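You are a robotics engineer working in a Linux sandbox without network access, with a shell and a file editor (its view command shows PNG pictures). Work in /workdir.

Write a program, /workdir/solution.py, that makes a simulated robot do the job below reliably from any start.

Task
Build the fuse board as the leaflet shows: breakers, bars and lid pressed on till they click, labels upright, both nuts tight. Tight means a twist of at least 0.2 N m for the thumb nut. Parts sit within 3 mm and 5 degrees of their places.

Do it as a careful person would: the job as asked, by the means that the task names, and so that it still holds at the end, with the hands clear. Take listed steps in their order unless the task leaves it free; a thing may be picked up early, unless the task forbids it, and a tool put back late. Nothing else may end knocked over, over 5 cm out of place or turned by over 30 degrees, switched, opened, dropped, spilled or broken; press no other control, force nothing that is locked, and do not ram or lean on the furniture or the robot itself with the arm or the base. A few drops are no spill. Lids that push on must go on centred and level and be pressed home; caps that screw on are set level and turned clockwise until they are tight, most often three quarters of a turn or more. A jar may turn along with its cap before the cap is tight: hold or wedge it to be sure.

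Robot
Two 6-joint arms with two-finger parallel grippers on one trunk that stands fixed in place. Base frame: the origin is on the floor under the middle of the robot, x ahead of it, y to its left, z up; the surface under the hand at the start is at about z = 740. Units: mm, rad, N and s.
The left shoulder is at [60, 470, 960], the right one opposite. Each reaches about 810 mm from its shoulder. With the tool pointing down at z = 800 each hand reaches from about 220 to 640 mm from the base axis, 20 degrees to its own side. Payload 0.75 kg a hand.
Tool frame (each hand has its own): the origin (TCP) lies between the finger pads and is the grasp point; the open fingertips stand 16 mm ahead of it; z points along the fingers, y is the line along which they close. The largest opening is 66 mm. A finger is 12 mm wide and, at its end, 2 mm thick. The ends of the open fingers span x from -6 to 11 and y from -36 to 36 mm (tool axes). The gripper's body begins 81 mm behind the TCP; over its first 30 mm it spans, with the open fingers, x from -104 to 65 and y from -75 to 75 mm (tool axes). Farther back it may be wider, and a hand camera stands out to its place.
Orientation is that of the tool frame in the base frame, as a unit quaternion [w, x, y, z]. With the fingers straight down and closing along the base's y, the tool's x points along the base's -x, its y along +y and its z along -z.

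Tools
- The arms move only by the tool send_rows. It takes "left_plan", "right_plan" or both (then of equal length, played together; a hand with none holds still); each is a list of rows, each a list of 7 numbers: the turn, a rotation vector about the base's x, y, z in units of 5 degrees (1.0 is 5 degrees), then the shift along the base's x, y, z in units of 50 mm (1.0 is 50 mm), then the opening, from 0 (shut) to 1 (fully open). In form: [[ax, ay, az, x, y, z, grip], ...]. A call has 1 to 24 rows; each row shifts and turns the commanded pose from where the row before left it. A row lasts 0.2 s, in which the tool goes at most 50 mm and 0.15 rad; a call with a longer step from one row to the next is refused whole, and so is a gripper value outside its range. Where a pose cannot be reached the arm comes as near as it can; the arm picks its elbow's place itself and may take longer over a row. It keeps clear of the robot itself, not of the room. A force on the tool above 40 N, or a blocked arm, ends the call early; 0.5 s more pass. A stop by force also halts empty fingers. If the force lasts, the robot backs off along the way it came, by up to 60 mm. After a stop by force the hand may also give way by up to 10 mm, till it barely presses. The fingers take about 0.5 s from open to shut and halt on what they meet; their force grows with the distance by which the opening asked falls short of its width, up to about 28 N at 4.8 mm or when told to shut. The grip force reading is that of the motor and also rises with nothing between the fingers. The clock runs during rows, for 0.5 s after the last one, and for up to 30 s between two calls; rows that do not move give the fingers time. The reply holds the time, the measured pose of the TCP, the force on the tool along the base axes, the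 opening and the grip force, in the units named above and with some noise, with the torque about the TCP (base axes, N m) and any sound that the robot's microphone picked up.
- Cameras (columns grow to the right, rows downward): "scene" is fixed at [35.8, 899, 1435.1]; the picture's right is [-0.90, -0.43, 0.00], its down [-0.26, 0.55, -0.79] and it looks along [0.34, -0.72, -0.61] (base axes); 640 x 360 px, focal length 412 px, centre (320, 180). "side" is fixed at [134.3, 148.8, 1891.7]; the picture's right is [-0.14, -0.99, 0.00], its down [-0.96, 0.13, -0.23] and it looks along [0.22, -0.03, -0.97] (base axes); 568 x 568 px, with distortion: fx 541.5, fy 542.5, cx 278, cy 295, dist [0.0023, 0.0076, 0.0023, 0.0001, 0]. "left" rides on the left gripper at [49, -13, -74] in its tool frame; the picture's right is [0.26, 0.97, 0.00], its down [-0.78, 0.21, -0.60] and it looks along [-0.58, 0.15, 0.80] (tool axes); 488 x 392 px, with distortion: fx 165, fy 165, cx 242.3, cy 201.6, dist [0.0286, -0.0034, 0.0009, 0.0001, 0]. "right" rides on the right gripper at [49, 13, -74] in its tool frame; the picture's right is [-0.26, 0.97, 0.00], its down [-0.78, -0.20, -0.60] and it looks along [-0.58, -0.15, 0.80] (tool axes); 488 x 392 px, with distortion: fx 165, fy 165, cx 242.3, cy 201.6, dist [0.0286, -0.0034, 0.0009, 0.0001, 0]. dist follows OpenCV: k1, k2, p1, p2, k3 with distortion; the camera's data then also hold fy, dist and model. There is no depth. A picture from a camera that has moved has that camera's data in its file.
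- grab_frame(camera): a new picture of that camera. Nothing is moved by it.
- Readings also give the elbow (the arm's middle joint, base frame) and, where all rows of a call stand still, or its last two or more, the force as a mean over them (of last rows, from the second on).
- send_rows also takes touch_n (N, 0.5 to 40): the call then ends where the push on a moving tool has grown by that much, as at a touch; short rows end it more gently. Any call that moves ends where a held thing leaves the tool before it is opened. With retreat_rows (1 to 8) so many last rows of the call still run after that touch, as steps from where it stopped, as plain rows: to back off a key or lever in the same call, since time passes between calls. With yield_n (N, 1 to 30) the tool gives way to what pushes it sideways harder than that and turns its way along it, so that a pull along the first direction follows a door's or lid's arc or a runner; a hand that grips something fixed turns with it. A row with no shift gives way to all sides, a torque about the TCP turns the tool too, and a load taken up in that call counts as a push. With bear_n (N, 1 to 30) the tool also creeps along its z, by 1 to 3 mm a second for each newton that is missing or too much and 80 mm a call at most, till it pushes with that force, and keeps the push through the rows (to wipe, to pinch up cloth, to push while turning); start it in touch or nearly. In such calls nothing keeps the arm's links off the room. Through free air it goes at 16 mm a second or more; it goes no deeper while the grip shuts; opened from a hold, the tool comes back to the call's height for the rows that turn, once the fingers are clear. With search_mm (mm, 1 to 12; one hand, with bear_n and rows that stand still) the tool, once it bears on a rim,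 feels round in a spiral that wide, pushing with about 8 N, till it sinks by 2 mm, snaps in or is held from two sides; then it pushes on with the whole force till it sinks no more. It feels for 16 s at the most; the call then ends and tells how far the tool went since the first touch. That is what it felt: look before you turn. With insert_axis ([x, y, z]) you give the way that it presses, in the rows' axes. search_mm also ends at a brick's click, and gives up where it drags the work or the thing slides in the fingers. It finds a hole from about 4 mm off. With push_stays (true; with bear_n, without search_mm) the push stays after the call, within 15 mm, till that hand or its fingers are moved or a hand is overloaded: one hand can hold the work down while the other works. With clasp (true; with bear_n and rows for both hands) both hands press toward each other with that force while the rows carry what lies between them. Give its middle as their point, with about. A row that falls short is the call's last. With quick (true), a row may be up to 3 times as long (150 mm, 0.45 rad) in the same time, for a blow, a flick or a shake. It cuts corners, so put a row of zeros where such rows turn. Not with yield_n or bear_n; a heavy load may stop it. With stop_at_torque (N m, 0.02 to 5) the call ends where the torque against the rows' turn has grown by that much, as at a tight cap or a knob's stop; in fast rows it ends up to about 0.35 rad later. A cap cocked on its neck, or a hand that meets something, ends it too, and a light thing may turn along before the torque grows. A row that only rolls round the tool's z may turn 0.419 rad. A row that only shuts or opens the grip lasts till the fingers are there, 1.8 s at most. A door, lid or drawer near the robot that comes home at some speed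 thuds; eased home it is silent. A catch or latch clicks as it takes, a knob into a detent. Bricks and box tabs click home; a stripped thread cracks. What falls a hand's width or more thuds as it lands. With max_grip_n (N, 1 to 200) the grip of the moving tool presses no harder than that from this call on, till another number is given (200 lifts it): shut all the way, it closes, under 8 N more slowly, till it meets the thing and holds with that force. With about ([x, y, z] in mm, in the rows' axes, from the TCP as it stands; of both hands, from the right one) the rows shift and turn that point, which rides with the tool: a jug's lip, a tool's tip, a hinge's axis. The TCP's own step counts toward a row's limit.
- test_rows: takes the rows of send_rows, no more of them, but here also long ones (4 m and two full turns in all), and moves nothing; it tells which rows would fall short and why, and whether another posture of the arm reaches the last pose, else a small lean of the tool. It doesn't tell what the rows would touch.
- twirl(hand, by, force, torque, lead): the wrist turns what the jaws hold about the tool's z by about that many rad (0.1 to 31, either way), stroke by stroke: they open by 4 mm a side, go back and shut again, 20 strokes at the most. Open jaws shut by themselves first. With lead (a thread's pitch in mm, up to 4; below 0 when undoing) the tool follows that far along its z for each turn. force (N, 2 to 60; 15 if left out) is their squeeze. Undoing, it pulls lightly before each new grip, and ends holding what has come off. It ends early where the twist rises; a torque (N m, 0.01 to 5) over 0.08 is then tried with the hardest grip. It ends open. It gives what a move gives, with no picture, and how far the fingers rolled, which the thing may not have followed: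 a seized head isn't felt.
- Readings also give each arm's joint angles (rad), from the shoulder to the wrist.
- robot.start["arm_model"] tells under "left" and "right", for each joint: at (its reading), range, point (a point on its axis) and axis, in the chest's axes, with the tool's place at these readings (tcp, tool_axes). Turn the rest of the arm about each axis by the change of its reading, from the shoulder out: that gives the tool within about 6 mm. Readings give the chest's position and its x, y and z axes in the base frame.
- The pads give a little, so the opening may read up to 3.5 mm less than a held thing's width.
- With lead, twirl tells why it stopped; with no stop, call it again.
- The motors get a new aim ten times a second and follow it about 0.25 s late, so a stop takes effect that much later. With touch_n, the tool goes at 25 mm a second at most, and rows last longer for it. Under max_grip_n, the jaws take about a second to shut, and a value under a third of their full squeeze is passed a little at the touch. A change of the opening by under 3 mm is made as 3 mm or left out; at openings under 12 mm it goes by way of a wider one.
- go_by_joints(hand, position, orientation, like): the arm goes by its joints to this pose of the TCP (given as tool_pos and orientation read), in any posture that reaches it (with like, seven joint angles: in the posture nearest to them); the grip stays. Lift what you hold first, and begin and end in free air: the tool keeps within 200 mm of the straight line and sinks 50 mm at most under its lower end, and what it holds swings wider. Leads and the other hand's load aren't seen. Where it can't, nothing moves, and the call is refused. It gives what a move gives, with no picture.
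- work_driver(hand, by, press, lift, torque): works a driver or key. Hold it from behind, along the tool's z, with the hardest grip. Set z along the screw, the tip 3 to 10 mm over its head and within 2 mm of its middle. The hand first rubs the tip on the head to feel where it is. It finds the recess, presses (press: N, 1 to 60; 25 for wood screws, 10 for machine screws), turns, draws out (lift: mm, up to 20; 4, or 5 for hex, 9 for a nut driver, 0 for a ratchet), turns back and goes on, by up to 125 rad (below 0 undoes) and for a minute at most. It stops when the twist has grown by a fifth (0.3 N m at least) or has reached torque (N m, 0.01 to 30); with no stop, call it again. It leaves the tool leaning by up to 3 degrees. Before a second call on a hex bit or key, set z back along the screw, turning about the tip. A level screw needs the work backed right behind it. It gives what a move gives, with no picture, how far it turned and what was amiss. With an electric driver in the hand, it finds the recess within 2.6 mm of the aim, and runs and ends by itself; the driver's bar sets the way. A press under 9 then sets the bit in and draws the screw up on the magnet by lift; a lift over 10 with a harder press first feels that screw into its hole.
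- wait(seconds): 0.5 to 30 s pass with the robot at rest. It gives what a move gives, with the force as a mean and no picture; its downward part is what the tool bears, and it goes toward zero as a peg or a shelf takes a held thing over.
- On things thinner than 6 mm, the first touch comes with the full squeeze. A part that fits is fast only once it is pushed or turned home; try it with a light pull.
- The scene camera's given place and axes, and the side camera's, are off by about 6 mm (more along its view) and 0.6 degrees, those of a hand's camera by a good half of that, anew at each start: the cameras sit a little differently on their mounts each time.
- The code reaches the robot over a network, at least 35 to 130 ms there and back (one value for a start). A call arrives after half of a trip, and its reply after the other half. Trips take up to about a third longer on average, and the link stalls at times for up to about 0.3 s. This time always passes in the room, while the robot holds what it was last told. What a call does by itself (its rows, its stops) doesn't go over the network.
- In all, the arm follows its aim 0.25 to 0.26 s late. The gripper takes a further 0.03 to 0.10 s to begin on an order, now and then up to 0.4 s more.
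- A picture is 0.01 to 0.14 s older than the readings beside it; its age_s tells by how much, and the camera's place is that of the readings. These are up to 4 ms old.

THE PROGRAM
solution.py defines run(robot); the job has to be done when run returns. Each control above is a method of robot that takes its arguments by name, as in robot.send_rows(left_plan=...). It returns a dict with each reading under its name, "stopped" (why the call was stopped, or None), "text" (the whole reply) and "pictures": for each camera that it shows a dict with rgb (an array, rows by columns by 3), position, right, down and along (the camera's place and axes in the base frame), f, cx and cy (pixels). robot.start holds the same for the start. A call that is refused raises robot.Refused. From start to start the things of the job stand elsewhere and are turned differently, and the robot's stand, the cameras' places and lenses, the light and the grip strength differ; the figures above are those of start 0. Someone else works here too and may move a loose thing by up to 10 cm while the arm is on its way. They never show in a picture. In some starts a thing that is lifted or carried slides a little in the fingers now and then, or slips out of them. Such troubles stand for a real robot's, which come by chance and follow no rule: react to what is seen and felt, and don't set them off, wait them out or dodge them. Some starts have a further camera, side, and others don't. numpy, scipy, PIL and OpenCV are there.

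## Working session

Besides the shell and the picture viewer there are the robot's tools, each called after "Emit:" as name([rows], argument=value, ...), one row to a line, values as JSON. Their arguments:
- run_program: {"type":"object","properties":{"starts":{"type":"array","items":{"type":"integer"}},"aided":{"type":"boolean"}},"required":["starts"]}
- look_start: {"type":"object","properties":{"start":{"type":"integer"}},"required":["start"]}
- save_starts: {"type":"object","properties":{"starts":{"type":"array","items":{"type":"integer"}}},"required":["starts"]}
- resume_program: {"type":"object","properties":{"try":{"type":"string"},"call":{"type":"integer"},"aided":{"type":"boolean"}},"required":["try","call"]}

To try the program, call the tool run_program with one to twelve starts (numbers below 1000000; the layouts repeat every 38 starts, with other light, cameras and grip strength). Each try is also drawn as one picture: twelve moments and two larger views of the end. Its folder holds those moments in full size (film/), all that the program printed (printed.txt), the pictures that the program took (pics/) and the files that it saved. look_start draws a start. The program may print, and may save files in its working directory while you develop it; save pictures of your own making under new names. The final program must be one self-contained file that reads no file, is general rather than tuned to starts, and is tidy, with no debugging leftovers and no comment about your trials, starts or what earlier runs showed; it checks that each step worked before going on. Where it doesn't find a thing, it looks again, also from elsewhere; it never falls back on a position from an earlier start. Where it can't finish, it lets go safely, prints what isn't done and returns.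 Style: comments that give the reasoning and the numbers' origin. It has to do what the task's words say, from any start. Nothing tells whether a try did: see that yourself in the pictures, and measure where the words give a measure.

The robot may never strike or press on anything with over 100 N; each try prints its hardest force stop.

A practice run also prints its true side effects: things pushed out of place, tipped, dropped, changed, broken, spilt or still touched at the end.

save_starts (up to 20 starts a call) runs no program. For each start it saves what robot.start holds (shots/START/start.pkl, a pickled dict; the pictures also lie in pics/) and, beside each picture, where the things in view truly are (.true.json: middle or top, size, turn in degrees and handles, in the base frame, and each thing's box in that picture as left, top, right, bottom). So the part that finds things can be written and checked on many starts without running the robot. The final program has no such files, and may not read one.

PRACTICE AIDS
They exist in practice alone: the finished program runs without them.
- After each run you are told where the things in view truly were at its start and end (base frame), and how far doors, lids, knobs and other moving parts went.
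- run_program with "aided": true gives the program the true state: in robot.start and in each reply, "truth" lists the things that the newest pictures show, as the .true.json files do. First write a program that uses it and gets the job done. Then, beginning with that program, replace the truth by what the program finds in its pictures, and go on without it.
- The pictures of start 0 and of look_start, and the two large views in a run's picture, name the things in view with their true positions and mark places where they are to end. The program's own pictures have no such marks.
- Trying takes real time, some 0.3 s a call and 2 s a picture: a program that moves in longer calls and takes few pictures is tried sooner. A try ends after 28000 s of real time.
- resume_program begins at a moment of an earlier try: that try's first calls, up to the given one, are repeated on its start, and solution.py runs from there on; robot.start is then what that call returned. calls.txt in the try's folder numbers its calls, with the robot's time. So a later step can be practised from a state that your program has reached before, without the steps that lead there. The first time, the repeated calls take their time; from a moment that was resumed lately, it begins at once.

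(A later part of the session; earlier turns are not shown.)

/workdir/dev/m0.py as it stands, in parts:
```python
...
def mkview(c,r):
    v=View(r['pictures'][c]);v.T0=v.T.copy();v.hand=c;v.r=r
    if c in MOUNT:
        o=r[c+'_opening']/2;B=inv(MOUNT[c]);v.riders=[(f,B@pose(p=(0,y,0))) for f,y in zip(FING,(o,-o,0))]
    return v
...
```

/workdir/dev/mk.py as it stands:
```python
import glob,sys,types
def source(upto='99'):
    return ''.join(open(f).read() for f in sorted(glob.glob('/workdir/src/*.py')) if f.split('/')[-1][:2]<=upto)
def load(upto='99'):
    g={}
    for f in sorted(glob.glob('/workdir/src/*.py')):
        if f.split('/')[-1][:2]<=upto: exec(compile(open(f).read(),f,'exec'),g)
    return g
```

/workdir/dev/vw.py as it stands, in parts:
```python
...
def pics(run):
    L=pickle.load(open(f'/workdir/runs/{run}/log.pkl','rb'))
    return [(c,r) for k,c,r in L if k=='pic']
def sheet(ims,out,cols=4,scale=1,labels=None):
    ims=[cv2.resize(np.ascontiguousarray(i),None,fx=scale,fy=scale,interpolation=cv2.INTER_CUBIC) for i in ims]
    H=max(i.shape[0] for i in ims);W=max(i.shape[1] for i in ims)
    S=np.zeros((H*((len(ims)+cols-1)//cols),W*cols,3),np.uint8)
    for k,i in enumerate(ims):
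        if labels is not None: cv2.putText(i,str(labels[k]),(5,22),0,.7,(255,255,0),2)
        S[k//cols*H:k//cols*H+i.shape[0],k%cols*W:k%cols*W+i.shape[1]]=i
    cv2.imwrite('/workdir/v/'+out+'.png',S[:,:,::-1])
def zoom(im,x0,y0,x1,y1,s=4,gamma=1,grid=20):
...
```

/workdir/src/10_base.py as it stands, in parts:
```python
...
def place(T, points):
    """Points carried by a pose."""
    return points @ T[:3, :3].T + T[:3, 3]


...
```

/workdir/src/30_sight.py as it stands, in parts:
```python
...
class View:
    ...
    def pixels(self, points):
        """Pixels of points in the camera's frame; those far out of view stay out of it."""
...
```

Emit:
run_program(starts=[0,1,2,3,5,7,8,9,14,15,16,37])

```text
start 0: the program ran to its end; ended at 59 s after 51 calls; force stops 0; side effects: none; picture: runs/006_start0/film.png
truly, at the start (base frame, mm): cable grommet middle [286.0, 189.0, 756.0], turned 162.0 degrees; cable grommet middle [276.0, 282.0, 746.0], turned 77.0 degrees; cable grommet middle [392.0, -84.0, 759.0], turned -167.0 degrees; spacer sleeve middle [301.0, -84.0, 768.0], turned 64.0 degrees; spacer sleeve middle [285.0, -4.0, 760.0], turned 105.0 degrees; front cover middle [607.0, 478.0, 773.0], turned -8.0 degrees; neutral bar middle [333.0, 30.0, 765.0], turned -90.0 degrees; earth bar middle [367.0, -247.0, 755.0], turned 18.0 degrees; main switch middle [611.0, -299.0, 766.0], turned -118.0 degrees; trip switch middle [281.0, 76.0, 763.0], turned 180.0 degrees; orange breaker middle [578.0, -165.0, 786.0], turned -90.0 degrees; blue breaker middle [468.0, -265.0, 786.0], turned -90.0 degrees; blue breaker middle [578.0, -105.0, 786.0], turned -90.0 degrees; green breaker middle [468.0, -220.0, 786.0], turned -90.0 degrees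; green breaker middle [468.0, -175.0, 786.0], turned -90.0 degrees; blanking module middle [460.0, -88.0, 757.0], turned 96.0 degrees
truly, at the end (base frame, mm): cable grommet middle [286.0, 189.0, 756.0], turned 162.0 degrees; cable grommet middle [276.0, 282.0, 746.0], turned 77.0 degrees; cable grommet middle [392.0, -84.0, 759.0], turned -167.0 degrees; spacer sleeve middle [301.0, -84.0, 768.0], turned 64.0 degrees; spacer sleeve middle [285.0, -4.0, 760.0], turned 105.0 degrees; front cover middle [607.0, 478.0, 773.0], turned -8.0 degrees; neutral bar middle [333.0, 30.0, 765.0], turned -90.0 degrees; earth bar middle [367.0, -247.0, 755.0], turned 18.0 degrees; main switch middle [611.0, -299.0, 766.0], turned -118.0 degrees; trip switch middle [281.0, 76.0, 763.0], turned 180.0 degrees; orange breaker middle [578.0, -165.0, 786.0], turned -90.0 degrees; blue breaker middle [468.0, -265.0, 786.0], turned -90.0 degrees; blue breaker middle [578.0, -105.0, 786.0], turned -90.0 degrees; green breaker middle [468.0, -220.0, 786.0], turned -90.0 degrees; green breaker middle [468.0, -175.0, 786.0], turned -90.0 degrees; blanking module middle [460.0, -88.0, 757.0], turned 96.0 degrees
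1.913503646850586 55.9 [398.3, -249.7, 935.6] [-0.016, 0.002, 1.0, -0.011] t: 55.9
left_tool_pos: [402.1, 41.8, 1028.3]
left_orientation: [0.174, 0.683, 0.683, -0.192]
left_contact_force: [-2.4, 2.0, 0.4]
left_wrist_torque: [
0.7038619518280029 56.7 [398.2, -249.8, 935.5] [-0.016, 0.002, 1.0, -0.011] t: 56.7
left_tool_pos: [402.1, 41.8, 1028.2]
left_orientation: [0.174, 0.683, 0.683, -0.192]
left_contact_force: [-2.0, 2.4, 1.4]
left_wrist_torque: [
1.2047605514526367 57.5 [397.0, -250.7, 936.4] [-0.017, 0.002, 1.0, -0.012] t: 57.5
left_tool_pos: [402.0, 41.8, 1028.1]
left_orientation: [0.174, 0.683, 0.683, -0.192]
left_contact_force: [-1.4, 1.6, -0.4]
left_wrist_torque: 
1.5334908962249756 59.1 [447.4, -299.8, 905.0] [0.142, -0.338, 0.928, 0.06] t: 59.1
left_tool_pos: [402.1, 41.8, 1028.0]
left_orientation: [0.174, 0.683, 0.683, -0.192]
left_contact_force: [-2.2, 1.8, 0.0]
left_wrist_torque: [
t: 59.1
left_tool_pos: [402.1, 41.8, 1028.0]
left_orientation: [0.174, 0.683, 0.683, -0.192]
left_contact_force: [-2.2, 1.8, 0.0]
left_wrist_torque: [0.01, -0.03, 0.06]
left_opening: 66.0
left_grasp_force: 0.1
left_joint angles: [0.757, 0.424, 0.0, 1.173, 0.417, 1.215, -0.895]
left_elbow: [189.1, 347.9, 1209.1]
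right_tool_pos: [447.4, -299.8, 905.0]
right_orientation: [0.142, -0.338, 0.928, 0.06]
right_contact_force: [10.2, 4.5, -1.2]
right_wrist_torque: [-0.18, 0.26, 0.06]
right_opening: 65.6
right_grasp_force: 0.0
right_joint angles: [0.36, 0.162, 0.0, 1.937, 0.168, 0.763, -0.445]
right_elbow: [160.0, -431.8, 1246.2]
chest position: [-0.1, 0.1, 960.0]
chest axes: [[1.0, 0.0, 0.0], [0.0, 1.0, 0.0], [0.0, 0.0, 1.0]]
end 84.31202673912048 53.6

start 1: the program ran to its end; ended at 20 s after 20 calls; force stops 0; side effects: none; picture: runs/006_start1/film.png
truly, at the start (base frame, mm): cable grommet middle [304.0, 300.0, 759.0], turned 26.0 degrees; cable grommet middle [421.0, -84.0, 759.0], turned -93.0 degrees; cable grommet middle [368.0, 38.0, 759.0], turned 36.0 degrees; spacer sleeve middle [650.0, -200.0, 760.0], turned -110.0 degrees; spacer sleeve middle [317.0, -126.0, 768.0], turned 155.0 degrees; front cover middle [530.0, 415.0, 773.0], turned -90.0 degrees; neutral bar middle [379.0, 117.0, 755.0], turned 13.0 degrees; earth bar middle [305.0, -6.0, 755.0], turned -4.0 degrees; main switch middle [643.0, -313.0, 764.0], turned -85.0 degrees; trip switch middle [307.0, -217.0, 766.0], turned -106.0 degrees; orange breaker middle [578.0, -165.0, 786.0], turned -90.0 degrees; blue breaker middle [468.0, -265.0, 786.0], turned -90.0 degrees; blue breaker middle [578.0, -105.0, 786.0], turned -90.0 degrees; green breaker middle [468.0, -220.0, 786.0], turned -90.0 degrees; green breaker middle [468.0, -175.0, 786.0], turned -90.0 degrees; blanking module middle [344.0, -298.0, 757.0], turned -93.0 degrees
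truly, at the end (base frame, mm): cable grommet middle [304.0, 300.0, 759.0], turned 26.0 degrees; cable grommet middle [421.0, -84.0, 759.0], turned -93.0 degrees; cable grommet middle [368.0, 38.0, 759.0], turned 36.0 degrees; spacer sleeve middle [650.0, -200.0, 760.0], turned -110.0 degrees; spacer sleeve middle [317.0, -126.0, 768.0], turned 155.0 degrees; front cover middle [530.0, 415.0, 773.0], turned -90.0 degrees; neutral bar middle [379.0, 117.0, 755.0], turned 13.0 degrees; earth bar middle [305.0, -6.0, 755.0], turned -4.0 degrees; main switch middle [643.0, -313.0, 764.0], turned -85.0 degrees; trip switch middle [307.0, -217.0, 766.0], turned -106.0 degrees; orange breaker middle [578.0, -165.0, 786.0], turned -90.0 degrees; blue breaker middle [468.0, -265.0, 786.0], turned -90.0 degrees; blue breaker middle [578.0, -105.0, 786.0], turned -90.0 degrees; green breaker middle [468.0, -220.0, 786.0], turned -90.0 degrees; green breaker middle [468.0, -175.0, 786.0], turned -90.0 degrees; blanking module middle [344.0, -298.0, 757.0], turned -93.0 degrees
end 37.96324443817139 19.4

start 2: the program ran to its end; ended at 20 s after 20 calls; force stops 0; side effects: none; picture: runs/006_start2/film.png
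truly, at the start (base frame, mm): cable grommet middle [445.0, 219.0, 759.0], turned -117.0 degrees; cable grommet middle [383.0, 177.0, 755.0], turned 4.0 degrees; cable grommet middle [391.0, 58.0, 758.0], turned 16.0 degrees; spacer sleeve middle [494.0, -278.0, 768.0], turned 14.0 degrees; spacer sleeve middle [746.0, -366.0, 760.0], turned 59.0 degrees; front cover middle [699.0, 426.0, 773.0], turned -7.0 degrees; neutral bar middle [498.0, 214.0, 755.0], turned 59.0 degrees; earth bar middle [387.0, -166.0, 753.0], turned 128.0 degrees; main switch middle [390.0, -248.0, 764.0], turned 180.0 degrees; trip switch middle [461.0, -137.0, 766.0], turned 5.0 degrees; orange breaker middle [678.0, -215.0, 786.0], turned -90.0 degrees; blue breaker middle [568.0, -315.0, 786.0], turned -90.0 degrees; blue breaker middle [678.0, -155.0, 786.0], turned -90.0 degrees; green breaker middle [568.0, -270.0, 786.0], turned -90.0 degrees; green breaker middle [568.0, -225.0, 786.0], turned -90.0 degrees; blanking module middle [637.0, -373.0, 753.0], turned -95.0 degrees
truly, at the end (base frame, mm): cable grommet middle [445.0, 219.0, 759.0], turned -117.0 degrees; cable grommet middle [383.0, 177.0, 755.0], turned 4.0 degrees; cable grommet middle [391.0, 58.0, 758.0], turned 16.0 degrees; spacer sleeve middle [494.0, -278.0, 768.0], turned 14.0 degrees; spacer sleeve middle [746.0, -366.0, 760.0], turned 59.0 degrees; front cover middle [699.0, 426.0, 773.0], turned -7.0 degrees; neutral bar middle [498.0, 214.0, 755.0], turned 59.0 degrees; earth bar middle [387.0, -166.0, 753.0], turned 128.0 degrees; main switch middle [390.0, -248.0, 764.0], turned 180.0 degrees; trip switch middle [461.0, -137.0, 766.0], turned 5.0 degrees; orange breaker middle [678.0, -215.0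, 786.0], turned -90.0 degrees; blue breaker middle [568.0, -315.0, 786.0], turned -90.0 degrees; blue breaker middle [678.0, -155.0, 786.0], turned -90.0 degrees; green breaker middle [568.0, -270.0, 786.0], turned -90.0 degrees; green breaker middle [568.0, -225.0, 786.0], turned -90.0 degrees; blanking module middle [637.0, -373.0, 753.0], turned -95.0 degrees
end 35.33559703826904 19.8

start 3: the program ran to its end; ended at 20 s after 20 calls; force stops 0; side effects: none; picture: runs/006_start3/film.png
truly, at the start (base frame, mm): cable grommet middle [379.0, -4.0, 759.0], turned -125.0 degrees; cable grommet middle [367.0, 223.0, 759.0], turned 108.0 degrees; cable grommet middle [316.0, -45.0, 759.0], turned 3.0 degrees; spacer sleeve middle [380.0, -204.0, 768.0], turned 125.0 degrees; spacer sleeve middle [394.0, -330.0, 748.0], turned 179.0 degrees; front cover middle [530.0, 415.0, 773.0], turned -90.0 degrees; neutral bar middle [283.0, 126.0, 750.0], turned -94.0 degrees; earth bar middle [558.0, -214.0, 755.0], turned 92.0 degrees; main switch middle [611.0, -249.0, 766.0], turned -126.0 degrees; trip switch middle [468.0, -115.0, 786.0], turned -90.0 degrees; orange breaker middle [578.0, -165.0, 786.0], turned -90.0 degrees; blue breaker middle [468.0, -265.0, 786.0], turned -90.0 degrees; blue breaker middle [578.0, -105.0, 786.0], turned -90.0 degrees; green breaker middle [468.0, -220.0, 786.0], turned -90.0 degrees; green breaker middle [468.0, -175.0, 786.0], turned -90.0 degrees; blanking module middle [343.0, -294.0, 757.0], turned -131.0 degrees
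truly, at the end (base frame, mm): cable grommet middle [379.0, -4.0, 759.0], turned -125.0 degrees; cable grommet middle [367.0, 223.0, 759.0], turned 108.0 degrees; cable grommet middle [316.0, -45.0, 759.0], turned 3.0 degrees; spacer sleeve middle [380.0, -204.0, 768.0], turned 125.0 degrees; spacer sleeve middle [394.0, -330.0, 748.0], turned 179.0 degrees; front cover middle [530.0, 415.0, 773.0], turned -90.0 degrees; neutral bar middle [283.0, 126.0, 750.0], turned -94.0 degrees; earth bar middle [558.0, -214.0, 755.0], turned 92.0 degrees; main switch middle [611.0, -249.0, 766.0], turned -126.0 degrees; trip switch middle [468.0, -115.0, 786.0], turned -90.0 degrees; orange breaker middle [578.0, -165.0, 786.0], turned -90.0 degrees; blue breaker middle [468.0, -265.0, 786.0], turned -90.0 degrees; blue breaker middle [578.0, -105.0, 786.0], turned -90.0 degrees; green breaker middle [468.0, -220.0, 786.0], turned -90.0 degrees; green breaker middle [468.0, -175.0, 786.0], turned -90.0 degrees; blanking module middle [343.0, -294.0, 757.0], turned -131.0 degrees
end 39.88421869277954 19.3

start 5: the program ran to its end; ended at 20 s after 20 calls; force stops 0; side effects: none; picture: runs/006_start5/film.png
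truly, at the start (base frame, mm): cable grommet middle [317.0, 239.0, 759.0], turned -11.0 degrees; cable grommet middle [314.0, 296.0, 759.0], turned 82.0 degrees; cable grommet middle [408.0, -34.0, 759.0], turned -52.0 degrees; spacer sleeve middle [305.0, -327.0, 748.0], turned 2.0 degrees; spacer sleeve middle [329.0, -62.0, 768.0], turned -116.0 degrees; front cover middle [502.0, 442.0, 773.0], turned 87.0 degrees; neutral bar middle [320.0, -138.0, 755.0], turned -39.0 degrees; earth bar middle [291.0, -21.0, 753.0], turned -11.0 degrees; main switch middle [602.0, -277.0, 766.0], turned 5.0 degrees; trip switch middle [468.0, -115.0, 786.0], turned -90.0 degrees; orange breaker middle [578.0, -165.0, 786.0], turned -90.0 degrees; blue breaker middle [468.0, -265.0, 786.0], turned -90.0 degrees; blue breaker middle [578.0, -105.0, 786.0], turned -90.0 degrees; green breaker middle [468.0, -220.0, 786.0], turned -90.0 degrees; green breaker middle [468.0, -175.0, 786.0], turned -90.0 degrees; blanking module middle [366.0, -317.0, 755.0], turned -90.0 degrees
truly, at the end (base frame, mm): cable grommet middle [317.0, 239.0, 759.0], turned -11.0 degrees; cable grommet middle [314.0, 296.0, 759.0], turned 82.0 degrees; cable grommet middle [408.0, -34.0, 759.0], turned -52.0 degrees; spacer sleeve middle [305.0, -327.0, 748.0], turned 2.0 degrees; spacer sleeve middle [329.0, -62.0, 768.0], turned -116.0 degrees; front cover middle [502.0, 442.0, 773.0], turned 87.0 degrees; neutral bar middle [320.0, -138.0, 755.0], turned -39.0 degrees; earth bar middle [291.0, -21.0, 753.0], turned -11.0 degrees; main switch middle [602.0, -277.0, 766.0], turned 5.0 degrees; trip switch middle [468.0, -115.0, 786.0], turned -90.0 degrees; orange breaker middle [578.0, -165.0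, 786.0], turned -90.0 degrees; blue breaker middle [468.0, -265.0, 786.0], turned -90.0 degrees; blue breaker middle [578.0, -105.0, 786.0], turned -90.0 degrees; green breaker middle [468.0, -220.0, 786.0], turned -90.0 degrees; green breaker middle [468.0, -175.0, 786.0], turned -90.0 degrees; blanking module middle [366.0, -317.0, 755.0], turned -90.0 degrees
end 34.890366077423096 19.9

start 7: the program ran to its end; ended at 19 s after 20 calls; force stops 0; side effects: none; picture: runs/006_start7/film.png
truly, at the start (base frame, mm): cable grommet middle [361.0, 262.0, 759.0], turned -27.0 degrees; cable grommet middle [391.0, 316.0, 759.0], turned 58.0 degrees; cable grommet middle [285.0, 214.0, 751.0], turned -98.0 degrees; spacer sleeve middle [358.0, -297.0, 768.0], turned 126.0 degrees; spacer sleeve middle [539.0, -316.0, 760.0], turned 55.0 degrees; front cover middle [527.0, 494.0, 773.0], turned 85.0 degrees; neutral bar middle [308.0, 83.0, 755.0], turned -45.0 degrees; earth bar middle [285.0, -80.0, 750.0], turned -90.0 degrees; main switch middle [650.0, -303.0, 764.0], turned 0.0 degrees; trip switch middle [447.0, -89.0, 766.0], turned 121.0 degrees; orange breaker middle [578.0, -165.0, 786.0], turned -90.0 degrees; blue breaker middle [468.0, -265.0, 786.0], turned -90.0 degrees; blue breaker middle [578.0, -105.0, 786.0], turned -90.0 degrees; green breaker middle [468.0, -220.0, 786.0], turned -90.0 degrees; green breaker middle [468.0, -175.0, 786.0], turned -90.0 degrees; blanking module middle [466.0, -317.0, 755.0], turned -90.0 degrees
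truly, at the end (base frame, mm): cable grommet middle [361.0, 262.0, 759.0], turned -27.0 degrees; cable grommet middle [391.0, 316.0, 759.0], turned 58.0 degrees; cable grommet middle [285.0, 214.0, 751.0], turned -98.0 degrees; spacer sleeve middle [358.0, -297.0, 768.0], turned 126.0 degrees; spacer sleeve middle [539.0, -316.0, 760.0], turned 55.0 degrees; front cover middle [527.0, 494.0, 773.0], turned 85.0 degrees; neutral bar middle [308.0, 83.0, 755.0], turned -45.0 degrees; earth bar middle [285.0, -80.0, 750.0], turned -90.0 degrees; main switch middle [650.0, -303.0, 764.0], turned 0.0 degrees; trip switch middle [447.0, -89.0, 766.0], turned 121.0 degrees; orange breaker middle [578.0, -165.0, 786.0], turned -90.0 degrees; blue breaker middle [468.0, -265.0, 786.0], turned -90.0 degrees; blue breaker middle [578.0, -105.0, 786.0], turned -90.0 degrees; green breaker middle [468.0, -220.0, 786.0], turned -90.0 degrees; green breaker middle [468.0, -175.0, 786.0], turned -90.0 degrees; blanking module middle [466.0, -317.0, 755.0], turned -90.0 degrees
end 36.37353253364563 18.9

start 8: the program ran to its end; ended at 19 s after 20 calls; force stops 0; side effects: none; picture: runs/006_start8/film.png
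truly, at the start (base frame, mm): cable grommet middle [358.0, 326.0, 759.0], turned 102.0 degrees; cable grommet middle [325.0, 101.0, 746.0], turned 55.0 degrees; cable grommet middle [358.0, 246.0, 759.0], turned 118.0 degrees; spacer sleeve middle [594.0, -404.0, 768.0], turned -159.0 degrees; spacer sleeve middle [437.0, -81.0, 768.0], turned -41.0 degrees; front cover middle [580.0, 315.0, 773.0], turned -90.0 degrees; neutral bar middle [384.0, -5.0, 755.0], turned 68.0 degrees; earth bar middle [541.0, -419.0, 752.0], turned 35.0 degrees; main switch middle [707.0, -335.0, 763.0], turned 0.0 degrees; trip switch middle [510.0, -204.0, 766.0], turned -175.0 degrees; orange breaker middle [628.0, -265.0, 786.0], turned -90.0 degrees; blue breaker middle [518.0, -365.0, 786.0], turned -90.0 degrees; blue breaker middle [628.0, -205.0, 786.0], turned -90.0 degrees; green breaker middle [518.0, -320.0, 786.0], turned -90.0 degrees; green breaker middle [518.0, -275.0, 786.0], turned -90.0 degrees; blanking module middle [408.0, -165.0, 757.0], turned 100.0 degrees
truly, at the end (base frame, mm): cable grommet middle [358.0, 326.0, 759.0], turned 102.0 degrees; cable grommet middle [325.0, 101.0, 746.0], turned 55.0 degrees; cable grommet middle [358.0, 246.0, 759.0], turned 118.0 degrees; spacer sleeve middle [594.0, -404.0, 768.0], turned -159.0 degrees; spacer sleeve middle [437.0, -81.0, 768.0], turned -41.0 degrees; front cover middle [580.0, 315.0, 773.0], turned -90.0 degrees; neutral bar middle [384.0, -5.0, 755.0], turned 68.0 degrees; earth bar middle [541.0, -419.0, 752.0], turned 35.0 degrees; main switch middle [707.0, -335.0, 763.0], turned 0.0 degrees; trip switch middle [510.0, -204.0, 766.0], turned -175.0 degrees; orange breaker middle [628.0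, -265.0, 786.0], turned -90.0 degrees; blue breaker middle [518.0, -365.0, 786.0], turned -90.0 degrees; blue breaker middle [628.0, -205.0, 786.0], turned -90.0 degrees; green breaker middle [518.0, -320.0, 786.0], turned -90.0 degrees; green breaker middle [518.0, -275.0, 786.0], turned -90.0 degrees; blanking module middle [408.0, -165.0, 757.0], turned 100.0 degrees
end 36.56545639038086 19.4

start 9: the program ran to its end; ended at 22 s after 20 calls; force stops 0; side effects: none; picture: runs/006_start9/film.png
truly, at the start (base frame, mm): cable grommet middle [321.0, 298.0, 759.0], turned -4.0 degrees; cable grommet middle [321.0, 193.0, 759.0], turned -58.0 degrees; cable grommet middle [333.0, 111.0, 759.0], turned -90.0 degrees; spacer sleeve middle [302.0, 47.0, 768.0], turned 127.0 degrees; spacer sleeve middle [266.0, -198.0, 748.0], turned 85.0 degrees; front cover middle [530.0, 415.0, 773.0], turned -90.0 degrees; neutral bar middle [393.0, -37.0, 755.0], turned -124.0 degrees; earth bar middle [312.0, -29.0, 755.0], turned -6.0 degrees; main switch middle [638.0, -295.0, 766.0], turned -26.0 degrees; trip switch middle [468.0, -115.0, 786.0], turned -90.0 degrees; orange breaker middle [578.0, -165.0, 786.0], turned -90.0 degrees; blue breaker middle [468.0, -265.0, 786.0], turned -90.0 degrees; blue breaker middle [578.0, -105.0, 786.0], turned -90.0 degrees; green breaker middle [468.0, -220.0, 786.0], turned -90.0 degrees; green breaker middle [468.0, -175.0, 786.0], turned -90.0 degrees; blanking module middle [362.0, -287.0, 757.0], turned -69.0 degrees
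truly, at the end (base frame, mm): cable grommet middle [321.0, 298.0, 759.0], turned -4.0 degrees; cable grommet middle [321.0, 193.0, 759.0], turned -58.0 degrees; cable grommet middle [333.0, 111.0, 759.0], turned -90.0 degrees; spacer sleeve middle [302.0, 47.0, 768.0], turned 127.0 degrees; spacer sleeve middle [266.0, -198.0, 748.0], turned 85.0 degrees; front cover middle [530.0, 415.0, 773.0], turned -90.0 degrees; neutral bar middle [393.0, -37.0, 755.0], turned -124.0 degrees; earth bar middle [312.0, -29.0, 755.0], turned -6.0 degrees; main switch middle [638.0, -295.0, 766.0], turned -26.0 degrees; trip switch middle [468.0, -115.0, 786.0], turned -90.0 degrees; orange breaker middle [578.0, -165.0, 786.0], turned -90.0 degrees; blue breaker middle [468.0, -265.0, 786.0], turned -90.0 degrees; blue breaker middle [578.0, -105.0, 786.0], turned -90.0 degrees; green breaker middle [468.0, -220.0, 786.0], turned -90.0 degrees; green breaker middle [468.0, -175.0, 786.0], turned -90.0 degrees; blanking module middle [362.0, -287.0, 757.0], turned -69.0 degrees
end 42.994930028915405 21.4

start 14: the program ran to its end; ended at 19 s after 20 calls; force stops 0; side effects: none; picture: runs/006_start14/film.png
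truly, at the start (base frame, mm): cable grommet middle [330.0, -33.0, 746.0], turned 121.0 degrees; cable grommet middle [448.0, -107.0, 759.0], turned -7.0 degrees; cable grommet middle [332.0, 154.0, 755.0], turned -4.0 degrees; spacer sleeve middle [379.0, -204.0, 768.0], turned -122.0 degrees; spacer sleeve middle [592.0, -257.0, 768.0], turned -163.0 degrees; front cover middle [571.0, 461.0, 773.0], turned 106.0 degrees; neutral bar middle [380.0, 80.0, 755.0], turned -156.0 degrees; earth bar middle [349.0, -252.0, 755.0], turned -146.0 degrees; main switch middle [665.0, -358.0, 765.0], turned -90.0 degrees; trip switch middle [518.0, -165.0, 786.0], turned -90.0 degrees; orange breaker middle [628.0, -215.0, 786.0], turned -90.0 degrees; blue breaker middle [518.0, -315.0, 786.0], turned -90.0 degrees; blue breaker middle [628.0, -155.0, 786.0], turned -90.0 degrees; green breaker middle [518.0, -270.0, 786.0], turned -90.0 degrees; green breaker middle [518.0, -225.0, 786.0], turned -90.0 degrees; blanking module middle [347.0, -113.0, 757.0], turned -180.0 degrees
truly, at the end (base frame, mm): cable grommet middle [330.0, -33.0, 746.0], turned 121.0 degrees; cable grommet middle [448.0, -107.0, 759.0], turned -7.0 degrees; cable grommet middle [332.0, 154.0, 755.0], turned -4.0 degrees; spacer sleeve middle [379.0, -204.0, 768.0], turned -122.0 degrees; spacer sleeve middle [592.0, -257.0, 768.0], turned -163.0 degrees; front cover middle [571.0, 461.0, 773.0], turned 106.0 degrees; neutral bar middle [380.0, 80.0, 755.0], turned -156.0 degrees; earth bar middle [349.0, -252.0, 755.0], turned -146.0 degrees; main switch middle [665.0, -358.0, 765.0], turned -90.0 degrees; trip switch middle [518.0, -165.0, 786.0], turned -90.0 degrees; orange breaker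 middle [628.0, -215.0, 786.0], turned -90.0 degrees; blue breaker middle [518.0, -315.0, 786.0], turned -90.0 degrees; blue breaker middle [628.0, -155.0, 786.0], turned -90.0 degrees; green breaker middle [518.0, -270.0, 786.0], turned -90.0 degrees; green breaker middle [518.0, -225.0, 786.0], turned -90.0 degrees; blanking module middle [347.0, -113.0, 757.0], turned -180.0 degrees
end 38.77776789665222 19.0

start 15: the program ran to its end; ended at 18 s after 20 calls; force stops 0; side effects: none; picture: runs/006_start15/film.png
truly, at the start (base frame, mm): cable grommet middle [355.0, -13.0, 759.0], turned -97.0 degrees; cable grommet middle [504.0, 280.0, 759.0], turned 122.0 degrees; cable grommet middle [389.0, 111.0, 759.0], turned -172.0 degrees; spacer sleeve middle [490.0, -153.0, 768.0], turned -137.0 degrees; spacer sleeve middle [376.0, -220.0, 768.0], turned -166.0 degrees; front cover middle [587.0, 426.0, 773.0], turned -10.0 degrees; neutral bar middle [401.0, 218.0, 755.0], turned -41.0 degrees; earth bar middle [585.0, -324.0, 755.0], turned 90.0 degrees; main switch middle [658.0, -296.0, 763.0], turned 0.0 degrees; trip switch middle [404.0, -118.0, 766.0], turned -7.0 degrees; orange breaker middle [578.0, -215.0, 786.0], turned -90.0 degrees; blue breaker middle [468.0, -315.0, 786.0], turned -90.0 degrees; blue breaker middle [578.0, -155.0, 786.0], turned -90.0 degrees; green breaker middle [468.0, -270.0, 786.0], turned -90.0 degrees; green breaker middle [468.0, -225.0, 786.0], turned -90.0 degrees; blanking module middle [369.0, -299.0, 757.0], turned -83.0 degrees
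truly, at the end (base frame, mm): cable grommet middle [355.0, -13.0, 759.0], turned -97.0 degrees; cable grommet middle [504.0, 280.0, 759.0], turned 122.0 degrees; cable grommet middle [389.0, 111.0, 759.0], turned -172.0 degrees; spacer sleeve middle [490.0, -153.0, 768.0], turned -137.0 degrees; spacer sleeve middle [376.0, -220.0, 768.0], turned -166.0 degrees; front cover middle [587.0, 426.0, 773.0], turned -10.0 degrees; neutral bar middle [401.0, 218.0, 755.0], turned -41.0 degrees; earth bar middle [585.0, -324.0, 755.0], turned 90.0 degrees; main switch middle [658.0, -296.0, 763.0], turned 0.0 degrees; trip switch middle [404.0, -118.0, 766.0], turned -7.0 degrees; orange breaker middle [578.0, -215.0, 786.0], turned -90.0 degrees; blue breaker middle [468.0, -315.0, 786.0], turned -90.0 degrees; blue breaker middle [578.0, -155.0, 786.0], turned -90.0 degrees; green breaker middle [468.0, -270.0, 786.0], turned -90.0 degrees; green breaker middle [468.0, -225.0, 786.0], turned -90.0 degrees; blanking module middle [369.0, -299.0, 757.0], turned -83.0 degrees
end 32.68334603309631 18.2

start 16: the program ran to its end; ended at 20 s after 20 calls; force stops 0; side effects: none; picture: runs/006_start16/film.png
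truly, at the start (base frame, mm): cable grommet middle [304.0, 403.0, 759.0], turned 50.0 degrees; cable grommet middle [468.0, 315.0, 759.0], turned -72.0 degrees; cable grommet middle [385.0, 296.0, 759.0], turned 131.0 degrees; spacer sleeve middle [578.0, -207.0, 768.0], turned 40.0 degrees; spacer sleeve middle [635.0, -288.0, 768.0], turned -94.0 degrees; front cover middle [515.0, 510.0, 773.0], turned -93.0 degrees; neutral bar middle [330.0, 48.0, 755.0], turned -136.0 degrees; earth bar middle [379.0, -230.0, 755.0], turned 94.0 degrees; main switch middle [551.0, -276.0, 766.0], turned 160.0 degrees; trip switch middle [484.0, -91.0, 766.0], turned -79.0 degrees; orange breaker middle [578.0, -165.0, 786.0], turned -90.0 degrees; blue breaker middle [468.0, -265.0, 786.0], turned -90.0 degrees; blue breaker middle [578.0, -105.0, 786.0], turned -90.0 degrees; green breaker middle [468.0, -220.0, 786.0], turned -90.0 degrees; green breaker middle [468.0, -175.0, 786.0], turned -90.0 degrees; blanking module middle [380.0, -322.0, 754.0], turned -90.0 degrees
truly, at the end (base frame, mm): cable grommet middle [304.0, 403.0, 759.0], turned 50.0 degrees; cable grommet middle [468.0, 315.0, 759.0], turned -72.0 degrees; cable grommet middle [385.0, 296.0, 759.0], turned 131.0 degrees; spacer sleeve middle [578.0, -207.0, 768.0], turned 40.0 degrees; spacer sleeve middle [635.0, -288.0, 768.0], turned -94.0 degrees; front cover middle [515.0, 510.0, 773.0], turned -93.0 degrees; neutral bar middle [330.0, 48.0, 755.0], turned -136.0 degrees; earth bar middle [379.0, -230.0, 755.0], turned 94.0 degrees; main switch middle [551.0, -276.0, 766.0], turned 160.0 degrees; trip switch middle [484.0, -91.0, 766.0], turned -79.0 degrees; orange breaker middle [578.0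, -165.0, 786.0], turned -90.0 degrees; blue breaker middle [468.0, -265.0, 786.0], turned -90.0 degrees; blue breaker middle [578.0, -105.0, 786.0], turned -90.0 degrees; green breaker middle [468.0, -220.0, 786.0], turned -90.0 degrees; green breaker middle [468.0, -175.0, 786.0], turned -90.0 degrees; blanking module middle [380.0, -322.0, 754.0], turned -90.0 degrees
end 34.31890606880188 19.5

start 37: the program ran to its end; ended at 20 s after 20 calls; force stops 0; side effects: none; picture: runs/006_start37/film.png
truly, at the start (base frame, mm): cable grommet middle [274.0, 53.0, 746.0], turned 109.0 degrees; cable grommet middle [338.0, 424.0, 759.0], turned -19.0 degrees; cable grommet middle [303.0, 500.0, 759.0], turned -175.0 degrees; spacer sleeve middle [529.0, -117.0, 768.0], turned -180.0 degrees; spacer sleeve middle [325.0, 7.0, 768.0], turned 62.0 degrees; front cover middle [611.0, 571.0, 773.0], turned -167.0 degrees; neutral bar middle [362.0, 337.0, 755.0], turned 89.0 degrees; earth bar middle [286.0, 122.0, 750.0], turned -90.0 degrees; main switch middle [606.0, -132.0, 766.0], turned -159.0 degrees; trip switch middle [468.0, -15.0, 786.0], turned -90.0 degrees; orange breaker middle [578.0, -65.0, 786.0], turned -90.0 degrees; blue breaker middle [468.0, -165.0, 786.0], turned -90.0 degrees; blue breaker middle [578.0, -5.0, 786.0], turned -90.0 degrees; green breaker middle [468.0, -120.0, 786.0], turned -90.0 degrees; green breaker middle [468.0, -75.0, 786.0], turned -90.0 degrees; blanking module middle [330.0, -136.0, 757.0], turned 79.0 degrees
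truly, at the end (base frame, mm): cable grommet middle [274.0, 53.0, 746.0], turned 109.0 degrees; cable grommet middle [338.0, 424.0, 759.0], turned -19.0 degrees; cable grommet middle [303.0, 500.0, 759.0], turned -175.0 degrees; spacer sleeve middle [529.0, -117.0, 768.0], turned -180.0 degrees; spacer sleeve middle [325.0, 7.0, 768.0], turned 62.0 degrees; front cover middle [611.0, 571.0, 773.0], turned -167.0 degrees; neutral bar middle [362.0, 337.0, 755.0], turned 89.0 degrees; earth bar middle [286.0, 122.0, 750.0], turned -90.0 degrees; main switch middle [606.0, -132.0, 766.0], turned -159.0 degrees; trip switch middle [468.0, -15.0, 786.0], turned -90.0 degrees; orange breaker middle [578.0, -65.0, 786.0], turned -90.0 degrees; blue breaker middle [468.0, -165.0, 786.0], turned -90.0 degrees; blue breaker middle [578.0, -5.0, 786.0], turned -90.0 degrees; green breaker middle [468.0, -120.0, 786.0], turned -90.0 degrees; green breaker middle [468.0, -75.0, 786.0], turned -90.0 degrees; blanking module middle [330.0, -136.0, 757.0], turned 79.0 degrees
end 34.959364891052246 19.6
```

```bash
cd /workdir/dev; cat > t3.py <<'E'
from vw import *
P=pics('006_start0')
f=lambda c,r:(255*(r['pictures'][c]['rgb'][::-1,::-1]/255)**.7).astype(np.uint8)
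ims=[f(c,r) for c,r in P];print(len(ims))
sheet([ims[i] for i in (18,19,20,21,22,11)],'a',cols=3,scale=1.04)
P=pics('006_start15');sheet([r['pictures'][c]['rgb'][::-1,::-1] for c,r in P if c in('left','right')],'b',cols=4,scale=.78)
E
python t3.py
```

```text
23
```

View /workdir/v/a.png

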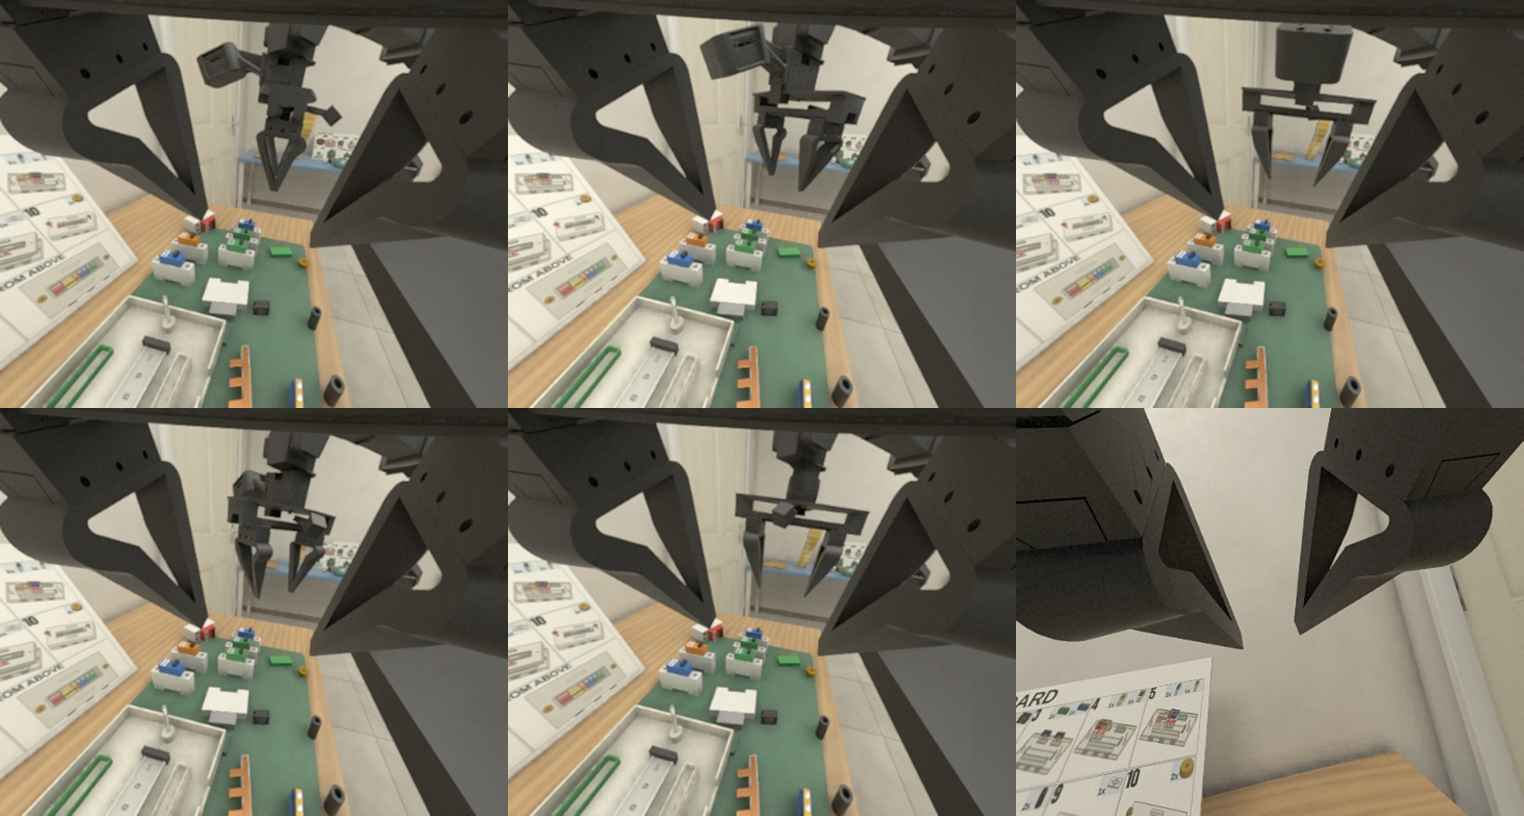

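View /workdir/v/b.png

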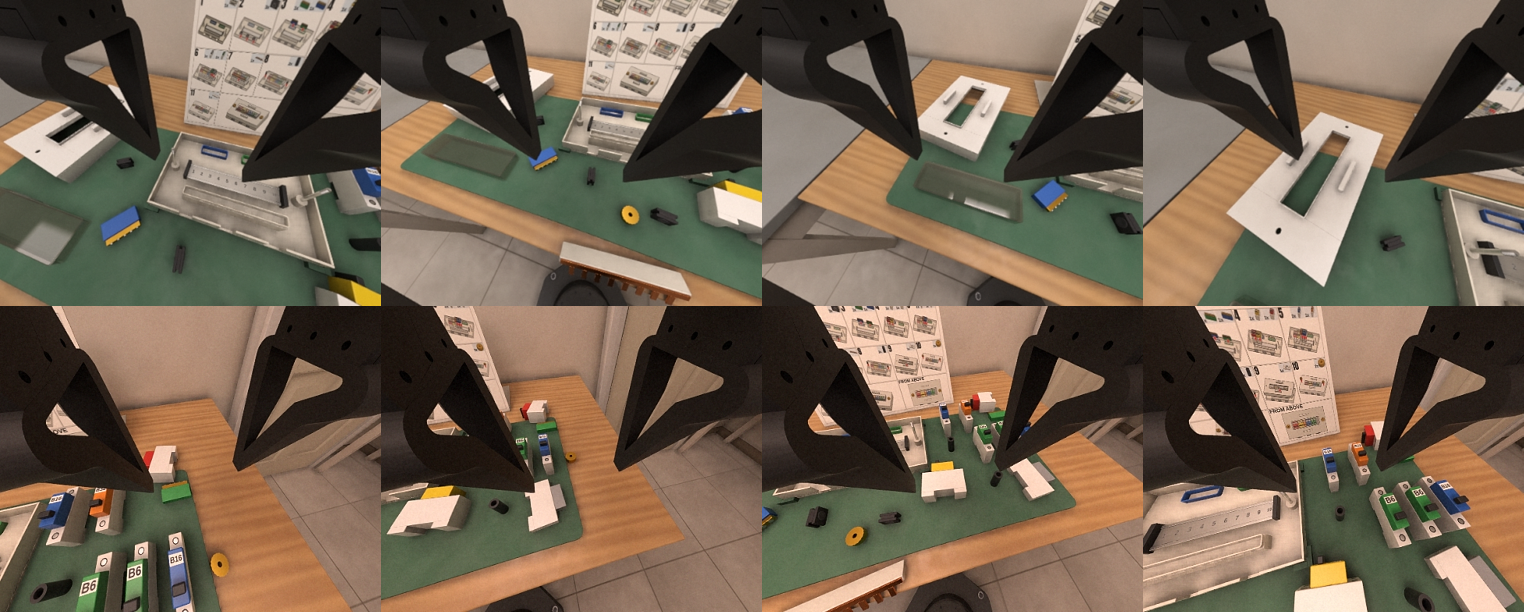

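```bash
cd /workdir/runs; for d in 006_*; do echo $d $(stat -c %y $d/log.pkl | cut -c12-21) $(stat -c %w $d | cut -c12-21) $(stat -c %y $d/film.png | cut -c12-21); done | sort -k2; ls 006_start1 006_start1/pics | head -30; head -30 006_start1/calls.txt; du -sh 006_start1; df -h /workdir | tail -1; nproc; free -m
```

```text
006_start1 19:19:19.4 19:18:40.6 00:00:00.0
006_start14 19:19:19.5 19:18:39.9 00:00:00.0
006_start3 19:19:21.2 19:18:40.5 00:00:00.0
006_start9 19:19:23.6 19:18:39.8 00:00:00.0
006_start15 19:20:06.4 19:19:32.9 00:00:00.0
006_start7 19:20:07.9 19:19:30.6 00:00:00.0
006_start8 19:20:08.5 19:19:31.1 00:00:00.0
006_start2 19:20:11.9 19:19:35.7 00:00:00.0
006_start16 19:20:53.5 19:20:18.3 00:00:00.0
006_start37 19:20:54.2 19:20:18.4 00:00:00.0
006_start5 19:20:59.4 19:20:23.7 00:00:00.0
006_start0 19:21:43.0 19:20:17.9 00:00:00.0
006_start1:
calls.txt
film
film.png
log.pkl
pics
printed.txt
solution.py

006_start1/pics:
000_left.json
000_left.png
000_right.json
000_right.png
000_scene.json
000_scene.png
000_side.json
000_side.png
003_left.json
003_left.png
006_left.json
006_left.png
008_left.json
008_left.png
010_left.json
010_left.png
013_scene.json
013_scene.png
014_side.json
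014_side.png
1 2.6 s send_rows
2 4.5 s send_rows
3 4.6 s grab_frame
4 5.9 s send_rows
5 6.0 s grab_frame
6 7.9 s send_rows
7 8.0 s grab_frame
8 9.7 s send_rows
9 9.7 s grab_frame
10 11.9 s send_rows
11 11.9 s grab_frame
12 12.0 s grab_frame
13 14.2 s send_rows
14 14.3 s grab_frame
15 16.1 s send_rows
16 16.1 s grab_frame
17 17.9 s send_rows
18 17.9 s grab_frame
19 19.4 s send_rows
20 19.5 s grab_frame
18M	006_start1
/dev/vda        252G  1.9G   80G   3% /
2
               total        used        free      shared  buff/cache   available
Mem:            3984         338        3284          13         583        3646
Swap:              0           0           0
```

```bash
cd /workdir/dev; cat > t12.py <<'E'
from m0 import *;from vw import pics,sheet,zoom
P=pics('006_start0');ims=[]
for i in (14,17,11):
    c,r=P[i];v=mkview(c,r);im=zoom(v.raw.astype(np.uint8),0,100,488,392,s=3,gamma=.45,grid=0)
    for t,T in v.riders[:2]:
        for p in v.pixels(place(T,t.shape.points)): cv2.circle(im,(int((p[0]+.5)*3),int((p[1]-100+.5)*3)),1,(255,0,0),-1)
    ims.append(im[::-1,::-1])
sheet(ims[:2],'a',cols=1,scale=.8)
E
python t12.py
```

```text
(no output)
```

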